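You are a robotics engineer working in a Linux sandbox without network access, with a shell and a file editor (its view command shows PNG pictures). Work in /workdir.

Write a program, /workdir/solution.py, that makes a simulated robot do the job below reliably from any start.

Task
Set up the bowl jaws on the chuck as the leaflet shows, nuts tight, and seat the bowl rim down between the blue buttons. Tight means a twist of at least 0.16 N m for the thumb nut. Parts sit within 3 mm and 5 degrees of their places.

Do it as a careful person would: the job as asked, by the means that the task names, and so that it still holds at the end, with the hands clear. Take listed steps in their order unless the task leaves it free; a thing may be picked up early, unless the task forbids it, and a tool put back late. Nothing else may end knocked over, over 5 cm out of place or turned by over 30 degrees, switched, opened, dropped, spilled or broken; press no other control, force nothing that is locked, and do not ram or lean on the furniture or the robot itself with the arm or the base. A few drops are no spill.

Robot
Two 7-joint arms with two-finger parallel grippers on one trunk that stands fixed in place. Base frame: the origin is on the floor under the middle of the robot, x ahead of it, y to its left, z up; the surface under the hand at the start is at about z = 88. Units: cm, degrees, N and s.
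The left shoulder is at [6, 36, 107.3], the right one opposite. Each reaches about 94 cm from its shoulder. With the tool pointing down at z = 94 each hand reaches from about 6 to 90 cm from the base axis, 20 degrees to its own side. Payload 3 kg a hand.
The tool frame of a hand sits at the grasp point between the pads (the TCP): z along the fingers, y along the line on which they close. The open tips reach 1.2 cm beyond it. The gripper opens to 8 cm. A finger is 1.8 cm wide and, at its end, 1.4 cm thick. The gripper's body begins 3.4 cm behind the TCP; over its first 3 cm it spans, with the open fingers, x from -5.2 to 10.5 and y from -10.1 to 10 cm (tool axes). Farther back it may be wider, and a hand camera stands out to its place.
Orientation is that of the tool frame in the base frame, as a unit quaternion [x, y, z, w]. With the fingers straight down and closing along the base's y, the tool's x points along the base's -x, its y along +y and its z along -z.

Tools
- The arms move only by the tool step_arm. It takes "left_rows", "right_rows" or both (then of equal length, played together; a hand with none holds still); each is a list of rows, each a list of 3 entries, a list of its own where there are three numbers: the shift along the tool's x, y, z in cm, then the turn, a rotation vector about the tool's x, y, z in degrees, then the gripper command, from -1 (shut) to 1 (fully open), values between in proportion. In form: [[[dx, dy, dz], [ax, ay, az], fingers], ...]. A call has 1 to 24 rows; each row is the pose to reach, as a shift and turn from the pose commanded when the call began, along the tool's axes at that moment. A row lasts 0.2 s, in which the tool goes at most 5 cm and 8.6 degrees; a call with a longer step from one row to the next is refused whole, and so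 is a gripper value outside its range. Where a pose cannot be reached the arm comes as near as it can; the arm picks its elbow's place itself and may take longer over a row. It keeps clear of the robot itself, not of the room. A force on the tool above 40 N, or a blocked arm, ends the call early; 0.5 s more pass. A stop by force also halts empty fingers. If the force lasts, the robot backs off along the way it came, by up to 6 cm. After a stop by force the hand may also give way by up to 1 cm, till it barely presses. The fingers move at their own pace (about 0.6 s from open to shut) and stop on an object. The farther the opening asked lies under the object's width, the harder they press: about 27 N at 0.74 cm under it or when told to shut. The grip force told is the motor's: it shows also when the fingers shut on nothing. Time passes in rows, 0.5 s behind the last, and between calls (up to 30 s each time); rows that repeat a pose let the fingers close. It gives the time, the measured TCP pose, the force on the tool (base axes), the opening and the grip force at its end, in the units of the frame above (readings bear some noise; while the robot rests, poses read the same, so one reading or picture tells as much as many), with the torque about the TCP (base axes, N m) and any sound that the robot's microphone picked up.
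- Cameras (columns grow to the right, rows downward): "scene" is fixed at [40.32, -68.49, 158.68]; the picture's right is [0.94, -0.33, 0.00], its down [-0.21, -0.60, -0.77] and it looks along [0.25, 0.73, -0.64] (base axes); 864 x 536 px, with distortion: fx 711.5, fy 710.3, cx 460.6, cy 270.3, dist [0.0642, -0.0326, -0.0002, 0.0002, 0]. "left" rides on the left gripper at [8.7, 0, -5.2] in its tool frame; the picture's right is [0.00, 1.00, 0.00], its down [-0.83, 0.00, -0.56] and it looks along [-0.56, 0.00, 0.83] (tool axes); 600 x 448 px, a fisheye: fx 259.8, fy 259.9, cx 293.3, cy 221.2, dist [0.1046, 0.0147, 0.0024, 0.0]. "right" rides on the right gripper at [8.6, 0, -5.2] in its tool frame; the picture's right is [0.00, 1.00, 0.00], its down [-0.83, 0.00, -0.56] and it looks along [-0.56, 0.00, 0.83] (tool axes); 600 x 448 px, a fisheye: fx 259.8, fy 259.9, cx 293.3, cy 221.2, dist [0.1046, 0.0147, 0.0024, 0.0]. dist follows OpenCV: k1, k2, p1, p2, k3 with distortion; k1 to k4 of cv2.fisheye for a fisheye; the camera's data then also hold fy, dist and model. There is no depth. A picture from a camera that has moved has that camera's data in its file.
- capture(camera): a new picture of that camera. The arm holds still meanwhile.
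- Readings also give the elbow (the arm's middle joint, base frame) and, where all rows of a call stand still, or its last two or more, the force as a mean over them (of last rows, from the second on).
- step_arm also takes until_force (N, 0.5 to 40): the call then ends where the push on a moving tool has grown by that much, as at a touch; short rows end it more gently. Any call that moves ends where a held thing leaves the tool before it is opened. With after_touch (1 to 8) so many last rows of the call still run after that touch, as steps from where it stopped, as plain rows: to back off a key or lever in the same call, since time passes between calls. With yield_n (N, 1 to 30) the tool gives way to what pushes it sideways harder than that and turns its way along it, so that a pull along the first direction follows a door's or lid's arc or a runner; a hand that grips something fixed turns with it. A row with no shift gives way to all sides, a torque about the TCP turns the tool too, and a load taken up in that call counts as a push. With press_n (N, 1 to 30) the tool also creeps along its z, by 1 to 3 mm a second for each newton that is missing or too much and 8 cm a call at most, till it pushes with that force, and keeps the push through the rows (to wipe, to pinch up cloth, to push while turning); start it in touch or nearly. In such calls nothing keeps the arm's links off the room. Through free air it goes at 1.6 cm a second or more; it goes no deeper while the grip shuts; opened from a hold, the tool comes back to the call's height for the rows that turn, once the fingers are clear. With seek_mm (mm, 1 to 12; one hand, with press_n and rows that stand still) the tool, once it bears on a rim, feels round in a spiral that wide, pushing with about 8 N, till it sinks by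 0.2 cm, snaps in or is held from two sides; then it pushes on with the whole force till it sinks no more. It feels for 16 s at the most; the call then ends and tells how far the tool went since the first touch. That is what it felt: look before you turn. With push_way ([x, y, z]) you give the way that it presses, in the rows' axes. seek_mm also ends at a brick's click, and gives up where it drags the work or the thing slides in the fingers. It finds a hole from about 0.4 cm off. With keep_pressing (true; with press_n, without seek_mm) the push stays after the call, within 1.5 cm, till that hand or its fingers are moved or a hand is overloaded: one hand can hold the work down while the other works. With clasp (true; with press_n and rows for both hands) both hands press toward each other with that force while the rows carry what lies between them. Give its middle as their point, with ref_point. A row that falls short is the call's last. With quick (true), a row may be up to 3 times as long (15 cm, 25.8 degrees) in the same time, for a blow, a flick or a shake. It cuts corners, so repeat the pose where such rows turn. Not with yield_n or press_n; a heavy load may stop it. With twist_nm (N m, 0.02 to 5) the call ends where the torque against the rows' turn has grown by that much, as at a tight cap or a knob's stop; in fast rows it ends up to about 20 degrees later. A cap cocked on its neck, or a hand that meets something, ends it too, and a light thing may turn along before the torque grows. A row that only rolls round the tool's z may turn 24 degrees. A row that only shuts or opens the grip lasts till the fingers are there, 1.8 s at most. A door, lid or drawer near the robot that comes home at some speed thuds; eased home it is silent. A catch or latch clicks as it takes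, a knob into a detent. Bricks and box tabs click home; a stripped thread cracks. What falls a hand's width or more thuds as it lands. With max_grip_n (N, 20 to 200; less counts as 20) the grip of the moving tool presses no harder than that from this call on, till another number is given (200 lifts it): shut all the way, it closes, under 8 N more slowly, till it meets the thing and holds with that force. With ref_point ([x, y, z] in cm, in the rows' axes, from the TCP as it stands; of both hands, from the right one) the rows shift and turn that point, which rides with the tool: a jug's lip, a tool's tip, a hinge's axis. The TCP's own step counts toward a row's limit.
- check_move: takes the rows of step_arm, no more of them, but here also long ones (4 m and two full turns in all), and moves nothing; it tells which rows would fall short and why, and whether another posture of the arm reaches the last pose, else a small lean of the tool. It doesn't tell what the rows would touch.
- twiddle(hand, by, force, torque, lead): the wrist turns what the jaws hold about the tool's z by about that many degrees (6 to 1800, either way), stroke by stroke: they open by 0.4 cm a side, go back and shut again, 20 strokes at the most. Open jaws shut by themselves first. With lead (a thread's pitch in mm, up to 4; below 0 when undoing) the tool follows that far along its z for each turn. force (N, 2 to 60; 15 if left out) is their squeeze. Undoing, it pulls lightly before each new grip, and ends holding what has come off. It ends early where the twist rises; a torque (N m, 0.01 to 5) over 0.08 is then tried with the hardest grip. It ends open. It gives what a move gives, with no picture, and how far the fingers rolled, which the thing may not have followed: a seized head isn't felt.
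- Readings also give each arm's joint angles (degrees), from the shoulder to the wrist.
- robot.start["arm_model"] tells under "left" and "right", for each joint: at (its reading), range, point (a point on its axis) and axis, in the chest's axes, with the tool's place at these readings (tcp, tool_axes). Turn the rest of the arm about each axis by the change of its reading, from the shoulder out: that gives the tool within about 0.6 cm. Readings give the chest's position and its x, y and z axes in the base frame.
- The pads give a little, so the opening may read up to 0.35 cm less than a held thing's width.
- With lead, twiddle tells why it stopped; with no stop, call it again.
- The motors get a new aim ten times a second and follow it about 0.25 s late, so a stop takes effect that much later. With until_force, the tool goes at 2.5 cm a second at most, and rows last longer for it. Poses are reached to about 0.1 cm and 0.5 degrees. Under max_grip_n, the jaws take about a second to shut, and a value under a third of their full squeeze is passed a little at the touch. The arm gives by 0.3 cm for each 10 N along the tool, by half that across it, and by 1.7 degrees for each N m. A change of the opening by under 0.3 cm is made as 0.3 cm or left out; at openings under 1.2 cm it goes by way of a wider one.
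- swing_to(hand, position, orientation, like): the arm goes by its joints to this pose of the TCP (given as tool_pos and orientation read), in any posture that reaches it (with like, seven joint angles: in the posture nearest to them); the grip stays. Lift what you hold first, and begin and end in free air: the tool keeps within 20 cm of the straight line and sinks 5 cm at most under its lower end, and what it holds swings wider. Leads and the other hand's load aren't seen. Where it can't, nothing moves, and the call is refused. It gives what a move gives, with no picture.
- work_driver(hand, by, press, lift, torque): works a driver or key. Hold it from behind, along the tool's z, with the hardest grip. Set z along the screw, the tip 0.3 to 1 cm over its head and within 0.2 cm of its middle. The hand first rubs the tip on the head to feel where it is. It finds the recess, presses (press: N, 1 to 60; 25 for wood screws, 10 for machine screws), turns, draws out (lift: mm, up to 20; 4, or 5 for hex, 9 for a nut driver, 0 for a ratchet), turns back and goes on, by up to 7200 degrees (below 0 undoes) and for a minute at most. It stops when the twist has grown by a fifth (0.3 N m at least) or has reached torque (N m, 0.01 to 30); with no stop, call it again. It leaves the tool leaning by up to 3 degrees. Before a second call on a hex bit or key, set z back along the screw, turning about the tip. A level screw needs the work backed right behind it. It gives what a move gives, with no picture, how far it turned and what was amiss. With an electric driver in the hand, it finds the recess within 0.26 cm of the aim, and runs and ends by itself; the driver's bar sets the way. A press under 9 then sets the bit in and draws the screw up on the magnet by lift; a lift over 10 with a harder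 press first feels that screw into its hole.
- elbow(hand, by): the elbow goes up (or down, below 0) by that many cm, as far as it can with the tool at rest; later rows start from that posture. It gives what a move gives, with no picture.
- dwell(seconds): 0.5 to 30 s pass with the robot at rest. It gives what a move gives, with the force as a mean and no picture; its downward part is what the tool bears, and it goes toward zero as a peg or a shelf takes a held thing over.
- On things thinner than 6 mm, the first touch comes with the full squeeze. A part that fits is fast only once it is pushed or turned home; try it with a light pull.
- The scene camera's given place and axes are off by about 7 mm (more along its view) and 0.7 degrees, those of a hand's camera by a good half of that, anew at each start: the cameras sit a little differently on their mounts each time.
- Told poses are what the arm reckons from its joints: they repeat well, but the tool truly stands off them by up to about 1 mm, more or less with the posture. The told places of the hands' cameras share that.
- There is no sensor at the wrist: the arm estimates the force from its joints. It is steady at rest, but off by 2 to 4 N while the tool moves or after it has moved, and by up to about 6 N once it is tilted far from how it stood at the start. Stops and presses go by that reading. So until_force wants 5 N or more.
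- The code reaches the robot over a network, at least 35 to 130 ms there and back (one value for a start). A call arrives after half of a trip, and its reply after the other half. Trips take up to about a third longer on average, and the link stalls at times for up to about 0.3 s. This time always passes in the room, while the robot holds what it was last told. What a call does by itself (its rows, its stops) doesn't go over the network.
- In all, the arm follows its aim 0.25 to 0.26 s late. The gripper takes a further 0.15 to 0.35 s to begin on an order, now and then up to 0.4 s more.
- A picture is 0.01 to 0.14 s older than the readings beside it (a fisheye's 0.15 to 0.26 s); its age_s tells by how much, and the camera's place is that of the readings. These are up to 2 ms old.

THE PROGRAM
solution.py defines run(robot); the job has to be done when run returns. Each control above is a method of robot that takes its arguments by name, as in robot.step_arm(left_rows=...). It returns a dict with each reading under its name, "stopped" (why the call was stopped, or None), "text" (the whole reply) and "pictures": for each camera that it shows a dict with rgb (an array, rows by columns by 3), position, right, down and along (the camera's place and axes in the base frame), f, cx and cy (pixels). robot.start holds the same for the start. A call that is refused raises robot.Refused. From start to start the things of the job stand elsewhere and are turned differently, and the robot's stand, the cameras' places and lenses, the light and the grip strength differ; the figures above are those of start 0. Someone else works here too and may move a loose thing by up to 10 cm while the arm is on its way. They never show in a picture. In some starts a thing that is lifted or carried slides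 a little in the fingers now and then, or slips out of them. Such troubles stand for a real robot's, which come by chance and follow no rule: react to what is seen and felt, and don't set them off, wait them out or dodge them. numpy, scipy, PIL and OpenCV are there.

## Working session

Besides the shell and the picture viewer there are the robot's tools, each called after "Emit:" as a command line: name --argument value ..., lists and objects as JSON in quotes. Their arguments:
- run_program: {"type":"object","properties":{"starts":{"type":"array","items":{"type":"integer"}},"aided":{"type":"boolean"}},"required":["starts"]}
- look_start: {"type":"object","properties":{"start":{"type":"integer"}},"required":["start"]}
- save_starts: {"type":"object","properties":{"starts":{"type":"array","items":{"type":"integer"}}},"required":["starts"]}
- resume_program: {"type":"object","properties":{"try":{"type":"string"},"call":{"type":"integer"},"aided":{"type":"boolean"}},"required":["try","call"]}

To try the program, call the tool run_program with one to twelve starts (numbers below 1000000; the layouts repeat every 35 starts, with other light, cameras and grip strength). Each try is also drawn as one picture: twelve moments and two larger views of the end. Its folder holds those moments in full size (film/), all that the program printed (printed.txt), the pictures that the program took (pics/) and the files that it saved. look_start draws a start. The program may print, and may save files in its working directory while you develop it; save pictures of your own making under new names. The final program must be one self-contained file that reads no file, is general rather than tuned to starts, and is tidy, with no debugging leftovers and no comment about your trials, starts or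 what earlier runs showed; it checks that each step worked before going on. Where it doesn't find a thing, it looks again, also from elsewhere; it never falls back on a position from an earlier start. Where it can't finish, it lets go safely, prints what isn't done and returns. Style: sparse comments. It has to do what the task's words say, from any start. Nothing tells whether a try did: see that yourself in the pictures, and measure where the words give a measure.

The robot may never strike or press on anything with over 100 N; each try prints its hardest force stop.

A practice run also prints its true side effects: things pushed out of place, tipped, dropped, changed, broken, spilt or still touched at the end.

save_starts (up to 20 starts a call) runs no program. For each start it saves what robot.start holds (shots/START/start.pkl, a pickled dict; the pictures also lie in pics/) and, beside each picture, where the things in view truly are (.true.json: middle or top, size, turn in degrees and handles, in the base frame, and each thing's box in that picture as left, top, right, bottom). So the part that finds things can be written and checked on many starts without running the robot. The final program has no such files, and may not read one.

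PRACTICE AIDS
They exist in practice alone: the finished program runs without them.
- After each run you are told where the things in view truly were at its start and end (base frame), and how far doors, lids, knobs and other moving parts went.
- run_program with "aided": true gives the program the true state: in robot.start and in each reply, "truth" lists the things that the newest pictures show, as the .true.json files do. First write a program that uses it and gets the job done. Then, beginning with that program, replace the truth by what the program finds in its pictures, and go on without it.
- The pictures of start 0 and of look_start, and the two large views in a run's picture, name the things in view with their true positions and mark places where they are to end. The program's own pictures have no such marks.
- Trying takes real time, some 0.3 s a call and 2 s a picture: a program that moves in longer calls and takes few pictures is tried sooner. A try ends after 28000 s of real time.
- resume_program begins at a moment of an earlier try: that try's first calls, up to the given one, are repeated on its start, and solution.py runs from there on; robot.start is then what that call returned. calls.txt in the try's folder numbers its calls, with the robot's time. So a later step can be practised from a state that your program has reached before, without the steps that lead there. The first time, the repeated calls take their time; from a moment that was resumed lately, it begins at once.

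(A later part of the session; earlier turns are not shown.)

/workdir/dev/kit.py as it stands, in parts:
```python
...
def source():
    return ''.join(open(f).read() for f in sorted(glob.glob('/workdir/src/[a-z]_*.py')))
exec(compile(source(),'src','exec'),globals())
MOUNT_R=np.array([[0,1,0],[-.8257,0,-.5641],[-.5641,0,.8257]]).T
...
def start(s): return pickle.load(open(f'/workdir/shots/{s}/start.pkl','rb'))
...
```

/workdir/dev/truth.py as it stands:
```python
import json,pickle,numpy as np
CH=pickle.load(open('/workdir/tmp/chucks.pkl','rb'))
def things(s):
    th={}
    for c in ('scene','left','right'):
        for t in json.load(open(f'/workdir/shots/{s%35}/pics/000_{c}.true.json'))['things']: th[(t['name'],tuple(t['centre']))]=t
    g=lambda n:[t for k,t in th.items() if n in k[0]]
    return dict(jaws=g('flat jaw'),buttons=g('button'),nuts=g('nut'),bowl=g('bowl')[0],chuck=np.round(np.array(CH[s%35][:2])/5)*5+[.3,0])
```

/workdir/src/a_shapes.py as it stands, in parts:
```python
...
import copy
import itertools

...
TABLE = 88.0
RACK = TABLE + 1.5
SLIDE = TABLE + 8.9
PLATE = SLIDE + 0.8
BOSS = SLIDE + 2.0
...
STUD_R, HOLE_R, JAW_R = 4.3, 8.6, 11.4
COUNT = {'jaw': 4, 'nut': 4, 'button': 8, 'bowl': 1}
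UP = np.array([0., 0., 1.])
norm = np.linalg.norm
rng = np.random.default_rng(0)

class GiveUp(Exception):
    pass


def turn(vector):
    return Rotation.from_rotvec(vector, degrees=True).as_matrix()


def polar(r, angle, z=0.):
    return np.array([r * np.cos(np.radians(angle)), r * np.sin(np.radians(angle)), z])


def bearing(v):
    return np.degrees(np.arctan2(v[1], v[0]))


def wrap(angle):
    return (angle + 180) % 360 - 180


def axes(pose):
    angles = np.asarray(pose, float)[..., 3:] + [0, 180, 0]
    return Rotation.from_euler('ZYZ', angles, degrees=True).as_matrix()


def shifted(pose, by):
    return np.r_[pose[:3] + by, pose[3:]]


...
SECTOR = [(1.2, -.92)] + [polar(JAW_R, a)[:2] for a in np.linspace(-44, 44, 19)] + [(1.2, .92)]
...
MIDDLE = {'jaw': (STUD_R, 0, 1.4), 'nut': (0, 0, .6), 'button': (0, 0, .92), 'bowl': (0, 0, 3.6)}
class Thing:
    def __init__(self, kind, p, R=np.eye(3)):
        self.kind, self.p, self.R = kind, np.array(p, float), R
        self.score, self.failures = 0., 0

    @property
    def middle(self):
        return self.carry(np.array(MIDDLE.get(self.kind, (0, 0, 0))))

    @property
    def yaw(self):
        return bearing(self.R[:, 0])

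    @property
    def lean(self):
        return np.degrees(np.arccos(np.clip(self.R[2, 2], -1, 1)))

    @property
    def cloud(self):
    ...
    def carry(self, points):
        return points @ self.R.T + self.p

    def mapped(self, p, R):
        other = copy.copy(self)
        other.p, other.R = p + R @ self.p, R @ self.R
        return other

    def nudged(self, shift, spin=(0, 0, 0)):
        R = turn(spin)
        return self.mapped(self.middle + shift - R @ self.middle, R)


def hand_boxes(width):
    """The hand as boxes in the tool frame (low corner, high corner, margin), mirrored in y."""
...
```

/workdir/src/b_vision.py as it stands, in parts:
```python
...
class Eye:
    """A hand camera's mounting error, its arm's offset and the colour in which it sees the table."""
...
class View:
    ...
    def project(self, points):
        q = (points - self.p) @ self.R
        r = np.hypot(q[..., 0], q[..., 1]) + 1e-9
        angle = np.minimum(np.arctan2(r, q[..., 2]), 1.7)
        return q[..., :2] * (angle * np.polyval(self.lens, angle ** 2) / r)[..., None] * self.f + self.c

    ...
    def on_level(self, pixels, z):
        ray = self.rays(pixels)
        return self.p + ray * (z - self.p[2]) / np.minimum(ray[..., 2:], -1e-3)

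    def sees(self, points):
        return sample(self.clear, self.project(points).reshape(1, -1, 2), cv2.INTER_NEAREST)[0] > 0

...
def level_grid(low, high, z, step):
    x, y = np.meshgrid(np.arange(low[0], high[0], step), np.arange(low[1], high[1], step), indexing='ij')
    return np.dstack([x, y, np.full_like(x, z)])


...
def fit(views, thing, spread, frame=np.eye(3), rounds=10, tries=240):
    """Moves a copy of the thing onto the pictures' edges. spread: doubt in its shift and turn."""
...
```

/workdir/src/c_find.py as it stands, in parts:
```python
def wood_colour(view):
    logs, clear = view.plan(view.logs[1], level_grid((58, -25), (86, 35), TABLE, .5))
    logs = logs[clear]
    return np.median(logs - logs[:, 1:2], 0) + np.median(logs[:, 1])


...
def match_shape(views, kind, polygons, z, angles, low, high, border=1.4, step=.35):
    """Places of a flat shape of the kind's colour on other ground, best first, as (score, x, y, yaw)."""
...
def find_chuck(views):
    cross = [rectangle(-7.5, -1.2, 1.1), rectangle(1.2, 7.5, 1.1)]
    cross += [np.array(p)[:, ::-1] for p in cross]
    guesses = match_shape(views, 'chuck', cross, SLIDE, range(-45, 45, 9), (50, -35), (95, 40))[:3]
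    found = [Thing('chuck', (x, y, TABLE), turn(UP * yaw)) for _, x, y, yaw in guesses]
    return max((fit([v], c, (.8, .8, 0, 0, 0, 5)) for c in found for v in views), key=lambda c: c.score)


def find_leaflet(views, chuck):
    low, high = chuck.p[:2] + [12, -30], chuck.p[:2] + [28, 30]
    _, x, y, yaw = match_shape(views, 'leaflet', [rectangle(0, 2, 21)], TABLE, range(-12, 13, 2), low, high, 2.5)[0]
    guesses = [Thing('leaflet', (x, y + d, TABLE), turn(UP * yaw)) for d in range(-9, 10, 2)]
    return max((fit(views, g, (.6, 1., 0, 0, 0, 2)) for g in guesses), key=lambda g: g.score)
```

```bash
cd /workdir && python - <<'E'
import re
s=open('src/a_shapes.py').read()
s=s.replace('''class GiveUp(Exception):
    pass
''','''class Mishap(Exception):
    """A step failed and can be tried anew."""


class GiveUp(Exception):
    """The job cannot be finished."""
''')
s=s.replace('''def polar(r''','''def spin_of(R):
    return Rotation.from_matrix(R).as_rotvec(degrees=True)


def polar(r''',1)
s=s.replace('''    def nudged(self''','''    def held_by(self, p, R):
        return self.mapped(-R.T @ p, R.T)

    def nudged(self''')
s=s.replace('''    @property
    def cloud(self):''','''    @property
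    def lying(self):
        return 45 < self.lean < 135

    @property
    def cloud(self):''')
open('src/a_shapes.py','w').write(s)
E
cat > src/d_arm.py <<'E'


# Arms

def shoulder(side):
    return np.array([6, 36 * side, 107.3])


def easy_yaw(side, point, yaw):
    """The same direction, counted so that it lies in the wrist's range at that point."""
    middle = bearing(point[:3] - shoulder(side)) - 45 * side
    return middle + wrap(yaw - middle)


def reachable(side, poses, spare):
    """Whether the arm, elbow up, takes each pose with so much reach to spare; and its wrist's place."""
    poses = np.atleast_2d(poses)
    R = axes(poses)
    z = R[:, :, 2]
    flange = poses[:, :3] - 20.7 * z - shoulder(side)
    forearm = flange / norm(flange, axis=1, keepdims=True)
    for _ in range(6):
        out = forearm - (forearm * z).sum(1, keepdims=True) * z
        out /= norm(out, axis=1, keepdims=True) + 1e-9
        wrist = flange - 8.8 * out
        far, heading = norm(wrist, axis=1), np.arctan2(wrist[:, 1], wrist[:, 0])
        bend = np.arccos(np.clip((39.28 ** 2 + far ** 2 - 32.66 ** 2) / (2 * 39.28 * far), -1, 1))
        pitch = np.arcsin(wrist[:, 2] / far) - bend - np.radians(12.1)
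        forearm = np.c_[np.cos(pitch) * np.cos(heading), np.cos(pitch) * np.sin(heading), np.sin(pitch)]
    j6 = np.degrees(np.arccos((forearm * z).sum(1) * .999999))
    j5 = np.degrees(np.arccos((np.cross(out, z) * np.c_[-np.sin(heading), np.cos(heading), 0 * far]).sum(1) * .999999))
    rough = poses[:, 3] - poses[:, 5] - np.degrees(heading)
    exact = np.degrees(np.arctan2((R[:, :, 1] * -out).sum(1), (R[:, :, 0] * -out).sum(1)))
    j7 = side * (rough + wrap(exact - rough))
    fine = (far < 71.94 - spare) & (far > 26) & (j6 > 16) & (j6 < 168) & (j5 < 125) & (j7 > -201) & (j7 < 111)
    return fine, wrist + shoulder(side)


def between(a, b, step, angle):
    """Poses from a (left out) to b, at most so far apart."""
    d = np.array(b, float) - a
    R = axes(a + d * np.linspace(0, 1, 49)[:, None])
    spin = 48 * norm(spin_of(R[:-1].transpose(0, 2, 1) @ R[1:]), axis=1).max()
    n = max(1, int(np.ceil(max(norm(d[:3]) / step, spin / angle) - 1e-6)))
    return a + d * np.arange(1, n + 1)[:, None] / n


class Arm:
    def __init__(self, robot, name):
        self.robot, self.name, self.side = robot, name, 1 if name == 'left' else -1
        self.eye, self.reply, self.load, self.way = Eye(), robot.start, None, None
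        self.home = np.array([38., 46 * self.side, 120, 0, 0, 0])
        self.opening = min(8., self.read('width'))
        self.pose = np.zeros(6)
        self.resync()

    def read(self, what):
        return self.reply[f'{self.name}_{what}']

    @property
    def tool(self):
        return self.read('tool_pos') + self.eye.offset, Rotation.from_quat(self.read('orientation')).as_matrix()

    def resync(self):
        self.commanded = self.tool
        self.pose = np.r_[self.tool[0], self.pose[3:]]

    def play(self, poses, opening=None, **options):
        """Sends the poses as rows; returns why the arm was stopped, if it was."""
        self.opening = self.opening if opening is None else opening
        for i in range(0, len(poses), 24):
            part, (p, R) = np.array(poses[i:i + 24]), self.commanded
            rows = [[((q[:3] - p) @ R).tolist(), spin.tolist(), self.opening / 4 - 1]
                    for q, spin in zip(part, spin_of(R.T @ axes(part)))]
            self.reply = self.robot.step_arm(**{f'{self.name}_rows': rows}, **options)
            LOG('   ', self.name[0], self.reply['time'], len(rows), part[-1].round(2), options, 'err', (self.tool[0] - part[-1][:3]).round(2), spin_of(axes(part[-1]).T @ self.tool[1]).round(1), 'F', self.read('wrist_force'), 'w', self.read('width'), NOTES(self.reply))  # dev
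            self.pose, self.commanded = part[-1], (part[-1, :3], axes(part[-1]))
            if self.reply['stopped'] or 'press_n' in options:
                p, R = self.tool
                self.pose = part[np.argmin(norm(part[:, :3] - p, axis=1) + 10 * norm(axes(part) - R, axis=(1, 2)))]
                self.resync()
            if self.reply['stopped']:
                return self.reply['stopped']
        return None

    def follow(self, path, step=4.5, opening=None, **options):
        poses = [self.pose]
        for goal in np.array(path, float):
            if norm(goal - poses[-1]) > 1e-3:
                poses += [*between(poses[-1], goal, step, 7.8), goal]
        return self.play(poses[1:] + poses[-1:], opening, **options)

    def roll(self, to, angle=23.5, **options):
        count = max(1, int(np.ceil(abs(to - self.pose[5]) / angle)))
        rolls = np.r_[np.linspace(self.pose[5], to, count + 1), to]
        return self.play([np.r_[self.pose[:5], roll] for roll in rolls], **options)

    def press(self, force, poses=None, **options):
        down = (-self.commanded[1][2]).tolist()
        return self.play([self.pose] * 8 if poses is None else poses, press_n=force, push_way=down, **options)

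    def twiddle(self, **options):
        self.reply = self.robot.twiddle(hand=self.name, **options)
        LOG('    twiddle', self.reply['time'], self.tool[0].round(2), NOTES(self.reply))  # dev
        yaw, roll = self.pose[3], self.pose[5] + spin_of(axes(self.pose).T @ self.tool[1])[2]
        self.pose = np.r_[self.pose[:5], yaw - easy_yaw(self.side, self.pose, yaw - roll)]
        self.opening = self.read('width')
        self.resync()
        return self.reply['stopped']

    def fingers(self, opening, **options):
        return self.play([self.pose], opening, **options)

    def look(self):
        return self.view(self.robot.capture(camera=self.name)['pictures'][self.name])

    def view(self, picture):
        p, R = self.tool
        KEEP(self, picture)  # dev
        return View(picture, self.eye, (p - self.eye.offset, R), self.read('width'))
E
cat > src/e_bench.py <<'E'


# The bench: what is where

GOOD = {'jaw': .31, 'chuck': .35, 'nut': .55, 'button': .55, 'bowl': .45}
ATTITUDES = {
    'nut': [(np.eye(3), .6)] + [(turn(UP * a) @ turn([0, 90, 0]), 1.08) for a in range(0, 180, 45)],
    'button': [(np.eye(3), .92), (turn([180, 0, 0]), .93)]
              + [(turn(UP * a) @ turn([0, 90, 0]), .88) for a in range(0, 360, 45)],
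}


def with_middle(kind, middle, R):
    return Thing(kind, middle - R @ MIDDLE[kind], R)


class Bench:
    def __init__(self, chuck, leaflet):
        self.chuck, self.leaflet, self.rack = chuck, leaflet, None
        self.loose, self.fitted, self.ground = [], [], None

    def things(self):
        return [self.chuck, self.leaflet] + [self.rack] * bool(self.rack) + self.loose + self.fitted

    def known(self, kind):
        return [t for t in self.loose + self.fitted if t.kind == kind]

    def mounted(self, kind):
        return [t for t in self.fitted if t.kind == kind]

    def from_chuck(self, point):
        return norm((point - self.chuck.p)[:2])

    def line_free(self, eye, thing):
        large = [t for t in self.things() if t.kind not in ('nut', 'button', 'rack')
                 and (t.kind != thing.kind or norm(t.middle - thing.middle) > 4)]
        ray, points = thing.middle - eye, np.vstack([t.cloud for t in large]) - eye
        along = points @ ray / norm(ray)
        off = norm(np.cross(points, ray), axis=1) / norm(ray)
        return not ((off < .9) & (along > 0) & (along < norm(ray) - 2.5)).any()

    def refit(self, views, thing, shift):
        """The thing as it fits the nearest clear views, if it rests as before."""
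        views = [v for v in views if v.sees(thing.cloud).mean() > .5 and self.line_free(v.p, thing)]
        spin = 8 * shift if thing.kind == 'jaw' else 15 * thing.lying
        return fit(sorted(views, key=lambda v: norm(v.p - thing.middle))[:3], thing, (shift, shift, 0, 0, 0, spin))

    def postures(self, kind, view, pixel):
        """The ways in which a nut or button seen at this pixel may be resting, the usual one first."""
        on_plate = self.mounted('jaw') and self.from_chuck(view.on_level(pixel, PLATE + .8)) < JAW_R
        on_rack = self.rack and (abs((view.on_level(pixel, RACK + .8) - self.rack.p) @ self.rack.R)[:2] < (5, 10)).all()
        supports = [RACK] * bool(on_rack or kind == 'button' and not self.rack) + [TABLE] + [PLATE] * bool(on_plate)
        return [with_middle(kind, view.on_level(pixel, z + height), R)
                for z in supports for R, height in ATTITUDES[kind]
                if not (kind == 'button' and R[2, 2] > .5 and z == TABLE)
                and (self.rack or z == TABLE or R[2, 2] > .5)]

    def identify(self, views, guesses):
        """The guess that fits best; the upright posture wins a near tie."""
        found = []
        for guess in guesses:
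            found.append(self.refit(views, guess, 1.2 if guess.kind == 'bowl' else .5))
            if found[0].score > .82:
                break
        return max(found, key=lambda t: t.score + .06 * (t.lean < 10))

    def candidates(self, kind, views):
        if kind == 'jaw':
            low, high = self.chuck.p[:2] + [-26, -55], self.chuck.p[:2] + [42, 55]
            for score, x, y, yaw in match_shape(views, kind, [SECTOR], TABLE + .8, range(-180, 180, 8), low, high)[:20]:
                if score > .45:
                    yield [Thing(kind, (x, y, TABLE), turn(UP * yaw))]
            return
        for view in views:
            mask = np.uint8((view.mask(kind) > .5) & (view.clear > 0))
            for thing in self.known(kind):
                hull = cv2.convexHull(view.project(thing.cloud).astype(np.int32))
                cv2.fillConvexPoly(mask, hull, 0)
                cv2.polylines(mask, [hull], True, 0, 4)
            _, _, stats, centres = cv2.connectedComponentsWithStats(cv2.morphologyEx(mask, cv2.MORPH_OPEN, None))
            for area, pixel in zip(stats[1:, cv2.CC_STAT_AREA], centres[1:]):
                place = view.on_level(pixel, TABLE + MIDDLE[kind][2])
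                size = np.sqrt(area) * norm(place - view.p) / view.f[0]
                if kind == 'bowl' and 7 < size < 20:
                    yield [with_middle(kind, place, np.eye(3))]
                elif kind != 'bowl' and .9 < size < 6 and norm(place - view.p) < 65:
                    yield self.postures(kind, view, pixel)

    def discover(self, kind, views):
        """Adds things of that kind that the views show and that are not known yet; True if none is missing."""
        apart, found = {'jaw': 5., 'bowl': 10.}.get(kind, 1.5), []
        for guesses in self.candidates(kind, views):
            guesses = [g for g in guesses if self.from_chuck(g.p) < 65 and g.middle[0] > self.chuck.p[0] - 22]
            if guesses and (kind == 'jaw' or all(norm(g.middle - t.middle) > apart for g in guesses for t in found)):
                thing = self.identify(views, guesses)
                found += [thing] * bool(thing.score > GOOD[kind])
        for thing in sorted(found, key=lambda t: -t.score):
            others = self.known(kind)
            if len(others) < COUNT[kind] and all(norm(thing.middle - t.middle) > apart for t in others):
                self.loose.append(thing)
                LOG('  found', SHOW(thing))  # dev
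        return len(self.known(kind)) == COUNT[kind]

    def take_stock(self):
        """Notes the buttons' rack, and the stretch of table on which parts have been seen to lie."""
        standing = np.float32([t.p[:2] for t in self.loose if t.kind == 'button' and t.lean < 10])
        if len(standing) > 4:
            centre, (a, b), angle = cv2.minAreaRect(standing)
            self.rack = Thing('rack', (*centre, TABLE), turn(UP * (angle + 90 * (a > b))))
        self.ground = cv2.convexHull(np.float32(np.vstack([t.cloud[:, :2] for t in self.loose + [self.chuck]])))

    def on_ground(self, points):
        return all(cv2.pointPolygonTest(self.ground, (float(x), float(y)), False) > 0 for x, y, _ in points)

    def places(self, kind):
        """Where things of that kind belong, the farthest from the robot first."""
        if kind == 'jaw':
            places = [Thing(kind, self.chuck.p + UP * (SLIDE - TABLE), self.chuck.R @ turn(UP * a))
                      for a in range(0, 360, 90)]
        elif kind == 'nut':
            places = [Thing(kind, jaw.carry(polar(STUD_R, 0, BOSS - SLIDE))) for jaw in self.places('jaw')]
        elif kind == 'button':
            places = [Thing(kind, jaw.carry(polar(HOLE_R, a, PLATE - SLIDE)))
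                      for jaw in self.mounted('jaw') for a in (-22.5, 22.5)]
        else:
            places = [Thing(kind, np.mean([button.p for button in self.places('button')], 0))]
        return sorted(places, key=lambda t: -t.middle[0])

    def vacant(self, kind):
        return [place for place in self.places(kind) if all(norm(place.middle - t.middle) > 2 for t in self.mounted(kind))]
E
cat > src/f_plan.py <<'E'


# Planning: where a hand fits

TILTS = (0, 8, -8, 15, -15, 22, 30, 38, 45)
WIDTH = {'jaw': 2., 'nut': 2.16, 'button': 1.76, 'bowl': 5.}
TIP_LEVEL = {'jaw': 1.05, 'nut': .22, 'button': .35, 'bowl': 6.35}
SEAT_RISE = {'jaw': 4.4, 'nut': 2.4, 'button': 2., 'bowl': 2.8}
CAMERA = np.array([8.65, 0, -5.2])
STROKE = 290

Grip = namedtuple('Grip', 'side pose width way')
Seat = namedtuple('Seat', 'pose way place')


def opening_for(width):
    return width + (1.1 if width < 3 else 1.6)


def lowest(R, low, high):
    """How far below the TCP the boxes reach."""
    side = -abs(R[2, 1]) * high[:, 1]
    return (np.minimum(low * R[2], high * R[2])[:, ::2].sum(1) + side).min()


class Room:
    """The free space round the bench's things, for one arm."""

    def __init__(self, bench, side, skip=None, margin=.1):
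        self.bench, self.side, self.margin = bench, side, margin
        things = [t for t in bench.things() if t is not skip]
        self.cloud = np.vstack([t.cloud for t in things])
        self.top = max(t.cloud[:, 2].max() for t in things if t is not bench.leaflet)
        self.tree = cKDTree(self.cloud)

    def free(self, poses, opening, load=None, spare=.9):
        poses = np.atleast_2d(poses)
        fine, wrists = reachable(self.side, poses, spare)
        if not fine.all() or wrists[:, 2].min() < TABLE + 8 or self.tree.query(wrists)[0].min() < 8:
            return False
        boxes = hand_boxes(opening)
        margins = [[m + self.margin * (m > .2)] for _, _, m in boxes]
        low, high = np.array([b[0] for b in boxes]) - margins, np.array([b[1] for b in boxes]) + margins
        held = load.cloud[::2] if load else None
        for pose, R in zip(poses, axes(poses)):
            bottom = pose[2] + lowest(R, low, high)
            points = (self.cloud[self.cloud[:, 2] > bottom] - pose[:3]) @ R
            points[:, 1] = abs(points[:, 1])
            points = points[((points > low.min(0)) & (points < high.max(0))).all(1)][:, None]
            if bottom < TABLE or ((points > low) & (points < high)).all(2).any():
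                return False
            if load:
                points = held @ R.T + pose[:3]
                if points[:, 2].min() < TABLE + .2 or self.tree.query(points, distance_upper_bound=2)[0].min() < .55:
                    return False
        return True

    def passable(self, path, *args, **options):
        poses = np.vstack([between(a, b, 1., 5) for a, b in zip(path, path[1:])])
        return self.free(poses[::-1], *args, **options)

    def way_out(self, contact, rises, opening, load=None):
        """Poses that lead from a contact straight up to a hover and on to the travelling height."""
        if not self.free(contact, opening):
            return None
        R = axes(contact)
        boxes = np.array([box[:2] for box in hand_boxes(opening)])
        depth = min(lowest(R, boxes[:, 0], boxes[:, 1]), (load.cloud @ R[2]).min() if load else 0)
        outward = polar(1, bearing(contact[:3] - self.bench.chuck.p))
        homeward, backward = polar(1, bearing(shoulder(self.side) - contact[:3])), polar(1, bearing(-R[:, 2]))
        moves = [0 * UP, 3 * homeward, -5 * R[:, 2], 4 * outward, 8 * outward, 6 * backward, 11 * backward, 9 * homeward]
        for rise in rises:
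            hover = shifted(contact, rise * UP)
            if not self.passable([contact, hover], opening, spare=.6):
                continue
            for move in moves:
                aside = shifted(hover, move)
                gate = shifted(aside, UP * max(0., self.top + 2 - depth - aside[2]))
                if self.passable([hover, aside, gate], opening, load, spare=.6):
                    return [hover, aside, gate]
        return None

    def crossing(self, a, b, opening, load=None):
        """Poses from a to b above the work, or by way of the free air before the robot."""
        inward = polar(1, bearing(shoulder(self.side) - (a + b)[:3] / 2))
        routes = []
        for lift in (0 * UP, 3 * UP + 4 * inward, 7 * UP + 10 * inward):
            routes += [[shifted((a + b) / 2, lift)], [shifted(a, lift), shifted(b, lift)]]
        routes.append([np.r_[(q[:2] + shoulder(self.side)[:2] * .4) / 1.4, 114, q[3], 0, q[5]] for q in (a, b)])
        routes.append([shifted(a, 5 * UP), *routes[-1], shifted(b, 5 * UP)])
        return next(([*via, b] for via in routes if self.passable([a, *via, b], opening, load, spare=.3)), None)


def fingertip_drop(tilt):
    return 1.2 * abs(np.cos(np.radians(tilt))) + .9 * abs(np.sin(np.radians(tilt)))


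def upright_tilt(load):
    """The hand's tilt at which the held thing stands upright."""
    return np.degrees(np.arctan2(load.R[0, 2], -load.R[2, 2]))


def resting_tilt(load):
    """The hand's tilt at which the held thing can be laid on the table."""
    tilt = upright_tilt(load) + 90 * (load.kind == 'button')
    return (tilt + 45) % 180 - 45 if load.kind in ('nut', 'button') else tilt


def holds(thing, tilt):
    """Ways to take the thing with that tilt, as (TCP, yaw, width, cost)."""
    width, drop = WIDTH[thing.kind], fingertip_drop(tilt) * UP
    if thing.kind == 'jaw':
        return [(thing.carry(polar(x, 0, TIP_LEVEL['jaw'])) + drop, thing.yaw + yaw + flip, width, cost)
                for x, yaw, width, cost in ((STUD_R, 0, width, 0), (3.4, 90, 4.14, 25)) for flip in (0, 180)]
    if thing.lying:
        along = fingertip_drop(90 - abs(tilt)) - .5 if thing.kind == 'button' else 0
        point = thing.middle + along * thing.R[:, 2] + drop - UP * (width / 2 - .22)
        return [(point, bearing(thing.R[:, 2]) + flip, width, 0) for flip in (0, 180)]
    point = thing.middle + drop + UP * (TIP_LEVEL[thing.kind] - MIDDLE[thing.kind][2])
    return [(point, yaw, width, 0) for yaw in range(0, 360, 15)]


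def seat_pose(side, load, place, like):
    """The hand pose that puts the held thing in its place, with the yaw of another pose if that is free."""
    angles = like[3:] if load.kind == 'nut' else np.array([like[3], upright_tilt(load), 0])
    if load.kind == 'jaw':
        yaw = angles[0] + place.yaw - bearing(axes(np.r_[0, 0, 0, angles]) @ load.R[:, 0])
        angles[0] = easy_yaw(side, place.middle, yaw)
    return np.r_[place.middle - axes(np.r_[0, 0, 0, angles]) @ load.middle, angles]


class Planner:
    """Chooses how to take one thing and where the hand then puts it."""

    def __init__(self, bench, thing, margin):
        self.bench, self.seats = bench, {}
        self.rooms = {side: Room(bench, side, thing, margin) for side in (1, -1)}

    def options(self, thing, tilts=TILTS):
        """Hand poses on the thing that are within reach, the easiest first, as (side, pose, width)."""
        found = []
        for side, tilt in itertools.product((1, -1), tilts):
            ways = holds(thing, tilt)
            poses = np.array([[*point, easy_yaw(side, point, yaw), tilt, 0] for point, yaw, _, _ in ways])
            for pose, fine, (_, _, width, cost) in zip(poses, reachable(side, poses, .9)[0], ways):
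                cost += abs(tilt) + abs(pose[3] - bearing(pose[:3] - shoulder(side)) + 20 * side) / 30
                cost += norm(self.bench.chuck.p - shoulder(side)) / 4 + rng.uniform(0, 12 * thing.failures)
                found += [(cost, side, pose, width)] * bool(fine)
        return [option[1:] for option in sorted(found, key=lambda option: option[0])]

    def grip(self, thing, side, pose, width):
        way = self.rooms[side].way_out(pose, (3.2, 2.2, 4.5), opening_for(width), thing.held_by(pose[:3], axes(pose)))
        if way and self.bench.line_free(way[0][:3] + axes(pose) @ CAMERA, thing):
            return Grip(side, pose, width, way)
        return None

    def seat(self, side, load, place):
        room, opening, tilt = self.rooms[side], opening_for(WIDTH[load.kind]), upright_tilt(load)
        heading = bearing(place.middle - shoulder(side))
        if load.kind == 'nut':
            likes = [(heading, -lean, 45 * side - STROKE / 2) for lean in (0, 2, 3, 4, 5)] * bool(abs(tilt) < 7)
        elif load.kind == 'jaw':
            likes = [(heading, 0, 0)] * bool(abs(load.R[1, 0]) < .5)
        else:
            likes = [(heading + side * a, 0, 0) for a in sorted(range(-195, 106, 15), key=lambda a: abs(a + 20))]
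        for like in likes:
            pose = seat_pose(side, load, place, np.r_[0, 0, 0, like])
            way = room.way_out(pose, [SEAT_RISE[load.kind]], opening, load)
            if way and (load.kind != 'nut' or room.passable([pose, pose + [0, 0, 0, 0, 0, STROKE]], opening)):
                return Seat(pose, way, place)
        return None

    def direct(self, thing, places):
        """A grip from which the thing can go straight to one of the places, and that place."""
        if thing.lean > (135 if thing.kind == 'button' else 45):
            return None
        for place in places:
            for side, pose, width in self.options(thing, (0,) if thing.kind == 'nut' else TILTS):
                load = thing.held_by(pose[:3], axes(pose))
                key = id(place), side, round(upright_tilt(load)), round(load.R[0, 0]) * (thing.kind == 'jaw')
                if width == WIDTH[thing.kind] and self.seats.get(key, True):
                    self.seats[key] = self.seats.get(key) or self.seat(side, load, place)
                    grip = self.seats[key] and self.grip(thing, side, pose, width)
                    if grip:
                        return grip, place
        return None

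    def lay_down(self, side, load, width, places, patience=40):
        """A free spot on the table from which the held thing can be taken to one of the places."""
        room, wanted = self.rooms[side], resting_tilt(load)
        tilt = np.clip(wanted, -15, 45)
        spots = level_grid(self.bench.chuck.p - 50, self.bench.chuck.p + 50, TABLE, 4).reshape(-1, 3)
        spots = [s for s in spots if self.bench.on_ground([s]) and self.bench.from_chuck(s) > 16]
        finisher = min((shoulder(1), shoulder(-1)), key=lambda s: norm(s - places[0].p))
        spots.sort(key=lambda s: max(norm(s - shoulder(side)), norm(s - finisher), 66) - min(room.tree.query(s)[0], 9))
        for spot, a in itertools.product(spots, sorted(range(-195, 106, 30), key=abs)):
            pose = np.array([0, 0, 0, bearing(spot - shoulder(side)) + side * a, tilt, 0])
            R = axes(pose)
            pose[:3] = spot - R @ load.middle
            pose[2] = TABLE + max(-(load.cloud @ R[2]).min(), fingertip_drop(tilt) + .12)
            laid = load.mapped(pose[:3], R)
            if not self.bench.on_ground(laid.cloud[::7]) or room.tree.query(laid.cloud)[0].min() < 2.5:
                continue
            way = room.way_out(pose, [3.2], opening_for(width), load)
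            if way and abs(tilt - wanted) > 5:
                return Seat(pose, way, None)
            if way and self.direct(laid, places):
                return Seat(pose, way, laid)
            patience -= bool(way)
            if not patience:
                break
        return None

    def relay(self, thing, places):
        """A grip from which the thing can be laid down in a handier place or posture."""
        tried = set()
        for side, pose, width in self.options(thing):
            load = thing.held_by(pose[:3], axes(pose))
            key = side, pose[4], width
            if key not in tried and resting_tilt(load) > -20:
                grip = self.grip(thing, side, pose, width)
                if grip and self.lay_down(side, load, width, places):
                    return grip
                tried |= {key} if grip else set()
        return None


def plan(bench, kind):
    """The next thing to fetch, its grip and its place; no place if it has to be laid down first."""
    things = [t for t in bench.loose if t.kind == kind]
    things.sort(key=lambda t: (t.failures, not t.lying, -bench.from_chuck(t.p) if kind == 'button' else t.middle[0]))
    places = bench.vacant(kind)
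    for margin, thing in itertools.product((1., .1), things):
        found = Planner(bench, thing, margin).direct(thing, places)
        if found:
            return thing, *found
    for margin, thing in itertools.product((1., .1), things):
        grip = Planner(bench, thing, margin).relay(thing, places)
        if grip:
            return thing, grip, None
    return None
E
sed -i 's/^import itertools$/import itertools\nfrom collections import namedtuple/' src/a_shapes.py
cat > dev/hooks.py <<'E'


import pickle as _pickle, time as _time
_LINES = []
_VIEWS = []
def LOG(*a):
    line = ' '.join(str(x) for x in a)
    _LINES.append(line)
    if globals().get('LOGFILE'):
        open(LOGFILE, 'a').write(line + '\n')
    elif globals().get('VERBOSE'):
        print(line)
def NOTES(r):
    return ' | '.join(l for l in r['text'].split('\n') if l.strip() and not l.startswith(('time', 'left_', 'right_', 'chest', 'pictures')))[:260]
def SHOW(t):
    return f'{t.kind} p={t.p.round(2)} yaw={t.yaw:.1f} lean={t.lean:.1f} s={t.score:.2f}'
def KEEP(arm, picture):
    if globals().get('LOGFILE'):
        p, R = arm.tool
        n = len(_VIEWS); _VIEWS.append(0)
        _pickle.dump(dict(name=arm.name, picture=picture, tool=(p - arm.eye.offset, R), width=arm.read('width'), eye=vars(arm.eye)), open(f'v{n:03d}.pkl', 'wb'))
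        LOG('    view', n, arm.name)
E
python - <<'E'
s=open('/workdir/dev/kit.py').read()
s=s.replace("exec(compile(source(),'src','exec'),globals())","open('/workdir/tmp/src_all.py','w').write(source()); exec(compile(source(),'/workdir/tmp/src_all.py','exec'),globals()); exec(open('/workdir/dev/hooks.py').read(),globals())")
open('/workdir/dev/kit.py','w').write(s)
E
cat > dev/layouts.py <<'E'
import sys; sys.path.insert(0,'/workdir/dev')
from kit import *
from truth import things
def layout(s):
    f=f'/workdir/tmp/lay{s}.pkl'; T=things(s)
    if not os.path.exists(f):
        S=start(s); V=[]
        for h in ('left','right'):
            e=Eye(); v=View(S['pictures'][h],e,(np.array(S[h+'_tool_pos']),Rotation.from_quat(S[h+'_orientation']).as_matrix()),8.); e.wood=wood_colour(v); V.append(v)
        c=find_chuck(V); l=find_leaflet(V,c); B=Bench(c,l); B.discover('nut',V[1:])
        pickle.dump((l.p-c.p,l.yaw,l.score,[n.p for n in B.loose]),open(f,'wb'))
    d,yaw,sc,nuts=pickle.load(open(f,'rb'))
    c=Thing('chuck',(T['chuck'][0]+.27,T['chuck'][1],TABLE)); B=Bench(c,Thing('leaflet',c.p+d,turn(UP*yaw)))
    for t in T['jaws']: B.loose.append(Thing('jaw',np.r_[t['centre'][:2],TABLE]-polar(6.3,t['yaw']),turn(UP*t['yaw'])))
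    for t in T['buttons']:
        if t['tilt']<10: B.loose.append(Thing('button',(*t['centre'][:2],RACK)))
        else:
            m=np.mean([b['centre'] for b in T['buttons']],0); a=min((t['yaw']+k for k in (0,90,180,270)),key=lambda a:-polar(1,a)[0]*np.sign(t['centre'][0]-m[0]))
            B.loose.append(with_middle('button',np.r_[t['centre'][:2],TABLE+.88]+polar(.35,a),turn(UP*a)@turn([0,90,0])))
    N=[np.r_[t['centre'][:2],TABLE] for t in T['nuts']]; N+=[p for p in nuts if min(norm(p-q) for q in N)>2.5]
    B.loose+=[Thing('nut',p) for p in N[:4]]+[Thing('bowl',(*T['bowl']['centre'][:2],TABLE))]
    B.take_stock(); return B
if __name__=='__main__':
    for s in map(int,sys.argv[1:]):
        B=layout(s); t0=time.time(); out=[]; last={1:np.array([38.,46,120,0,0,0]),-1:np.array([38.,-46,120,0,0,0])}; home=dict(last)
        for kind in COUNT:
            out.append('|')
            while B.vacant(kind) and any(t.kind==kind for t in B.loose):
                p=plan(B,kind)
                if not p: out.append('FAIL'+str([t.p.round() for t in B.loose if t.kind==kind])); B.fitted+=B.vacant(kind); B.loose=[t for t in B.loose if t.kind!=kind]; break
                t,g,place=p; load=t.held_by(g.pose[:3],axes(g.pose)); op=opening_for(g.width); note=''
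                if not Room(B,-g.side,None,.7).crossing(last[-g.side],home[-g.side],4): note+='!H'
                last[-g.side]=home[-g.side]
                if not Room(B,g.side,None,.7).crossing(last[g.side],g.way[2],op) and not Room(B,g.side).crossing(last[g.side],g.way[2],op): note+='!A'
                B.loose.remove(t)
                for m in (1.,.1):
                    P=Planner(B,None,m); seat=P.seat(g.side,load,place) if place else P.lay_down(g.side,load,g.width,B.vacant(kind))
                    if seat: break
                if not Room(B,g.side).crossing(g.way[2],seat.way[2],op,load): note+='!C'
                last[g.side]=seat.way[2]
                (B.fitted if place else B.loose).append(seat.place)
                out.append('LR'[g.side<0]+f'{g.pose[4]:.0f}'+(f'/{seat.pose[4]:.0f}' if abs(seat.pose[4]-g.pose[4])>1 else '')+('e' if 4<g.width<4.5 else '')+('' if place else '>')+('m' if m<1 else '')+note)
        print(s,' '.join(out),f'{time.time()-t0:.0f}s',flush=True)
E
(python dev/layouts.py $(seq 0 2 34) > tmp/l0.txt 2>&1 &  python dev/layouts.py $(seq 1 2 34) > tmp/l1.txt 2>&1; wait); sort -n tmp/l0.txt tmp/l1.txt | cut -c1-200
```

```text
                                 ^^^^^^
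                             ~~~^^^^^^^^^^^^^^^^^^^^^^^^^^^^^^^
    while B.vacant(kind) and any(t.kind==kind for t in B.loose):
    while B.vacant(kind) and any(t.kind==kind for t in B.loose):
  File "/workdir/dev/layouts.py", line 28, in <genexpr>
  File "/workdir/dev/layouts.py", line 28, in <module>
0 | L0 L0 L0 L0 | R0 R0 R0> L0 R-15> L0 | L0 L0 L0 L0 L0 R0 L0 R-15 | R-8 2s
AttributeError: 'NoneType' object has no attribute 'kind'
Traceback (most recent call last):
1 | R0 L0 L-8e> R8 L22e> L0 | R0 R0 R0 R0 | R0 R8 R0 R0 R0 R0 R0 R-15 | R0 2s
2 | L0 L0 L0 L-15e> L0 | L0 R0 R0 R-8> L0 | L0 L0 L0 R0 R-15 L38 L22> L-8/82 FAIL[array([63.,  1., 90.])] | R8 29s
3 | L0 L0 L0 L-15e> L0 | R0 R0 R0> L0 R0> L0 | L0 L0 L0 R0 L0 R-8 R-15 L45 | R-8 3s
4 | L0 L0 L0 L-15e> L0 | R0/-2 R0 R0 R-15> L0 | L-15 R15 L-8 R0 L0 L0 L0 R0 | R-8 2s
5 | L0 L0 L-8e> L0 L30e> L0 | R0/-2 R0 R0 R-15> L0 | L8 L0 L0 L0 R0 R0 R-15 L38 | R-8 3s
7 | L0 L0 L0 L0 | R0/-2 R0 R0 R22> L0 | L-8 L-8 L0 R0 R0 R-15 R0 L38 | R-8 3s
9 | L0 L0 L0 L15 | R0/-2 R0 R0 FAIL[array([ 93., -32.,  88.])] | L-8 L0 L0 R0 R0 R-15 L38 FAIL[array([ 54., -25.,  89.])] | R8 14s
11 | L22 L-8 L30m FAIL[array([90., 17., 88.])] | R0 R0 R0 FAIL[array([ 82., -38.,  88.])] | R15 R15 R0 R0 R0 R0 R0 R22m | R0 9s
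13 | L0 L0 L0 L0 | R0/-2 R0 R0 R-8> L0 | L-8 L-8 L0 L0 L0 R0 R0 R-8 | R-8 2s
15 | L0 L0 L30e> L0 FAIL[array([92., 58., 88.])] | L22> L0 L-15> L0 R30>m L0 R30>m L0 | L8 L-8 L0 L-8 L0 L45 L-15 FAIL[array([69.,  5., 90.])] | L30 44s
17 | L0 L0 L-15e> L0 L22e> L0 | R0/-2 R0 R0 | L-8 L-8 L0 R0 L0 R0 R0 L38 | R-8 3s
19 | L0 L0 L0 L30e> L0 | L0 R0/-2 R0 R0 | L8 L0 L0 R0 R0 R0 L38 FAIL[array([65., -6., 90.])] | R8 13s
21 | L8 L0 L-15e> R0 L38e> R0 | R0 R0 R0 R0 | R0 R-8 R0 R0 R0 R0 R-8 L38 | R0 3s
23 | R0 L0 L0 L30e> R0 | R0 R0 R0 R-15> R0 | R0 R8 R0 R-8 R-8 L38 L45 FAIL[array([ 63., -13.,  90.])] | R0 14s
25 | L0 L0 L8 L-8e> L0 | R0/-2 R0 R0 R-8> L0 | L-8 L-15 L0 L0 R0 R0 R-15 L38 | R8 4s
27 | L0 L0 L0 L-15e> L0 | R0/-4 R0/-2 R30> L0 FAIL[array([ 94., -18.,  88.])] | L0 L0 L0 L0 L0 L0 L0 L-15 | L-8 7s
29 | L0 L0 L0 L0 | R0/-2 R0 R0 R30> L0 | L-8 L-8 L0 R0 R0 R0 L38 FAIL[array([65., -6., 90.])] | R-8 13s
31 | L0 L0 L0 L-15e> L0 | R0/-2 R0 R0 R-15> L0 | L-8 L0 L0 L0 R0 R0 R-8 FAIL[array([ 64., -27.,  89.])] | R8 10s
33 | L0 L0 L0 L22e> L0 | R0/-2 R0 R0 R-8> L0 | L-15 R15 L0 R0 L0 L0 L0 R0 | R-8 3s
```

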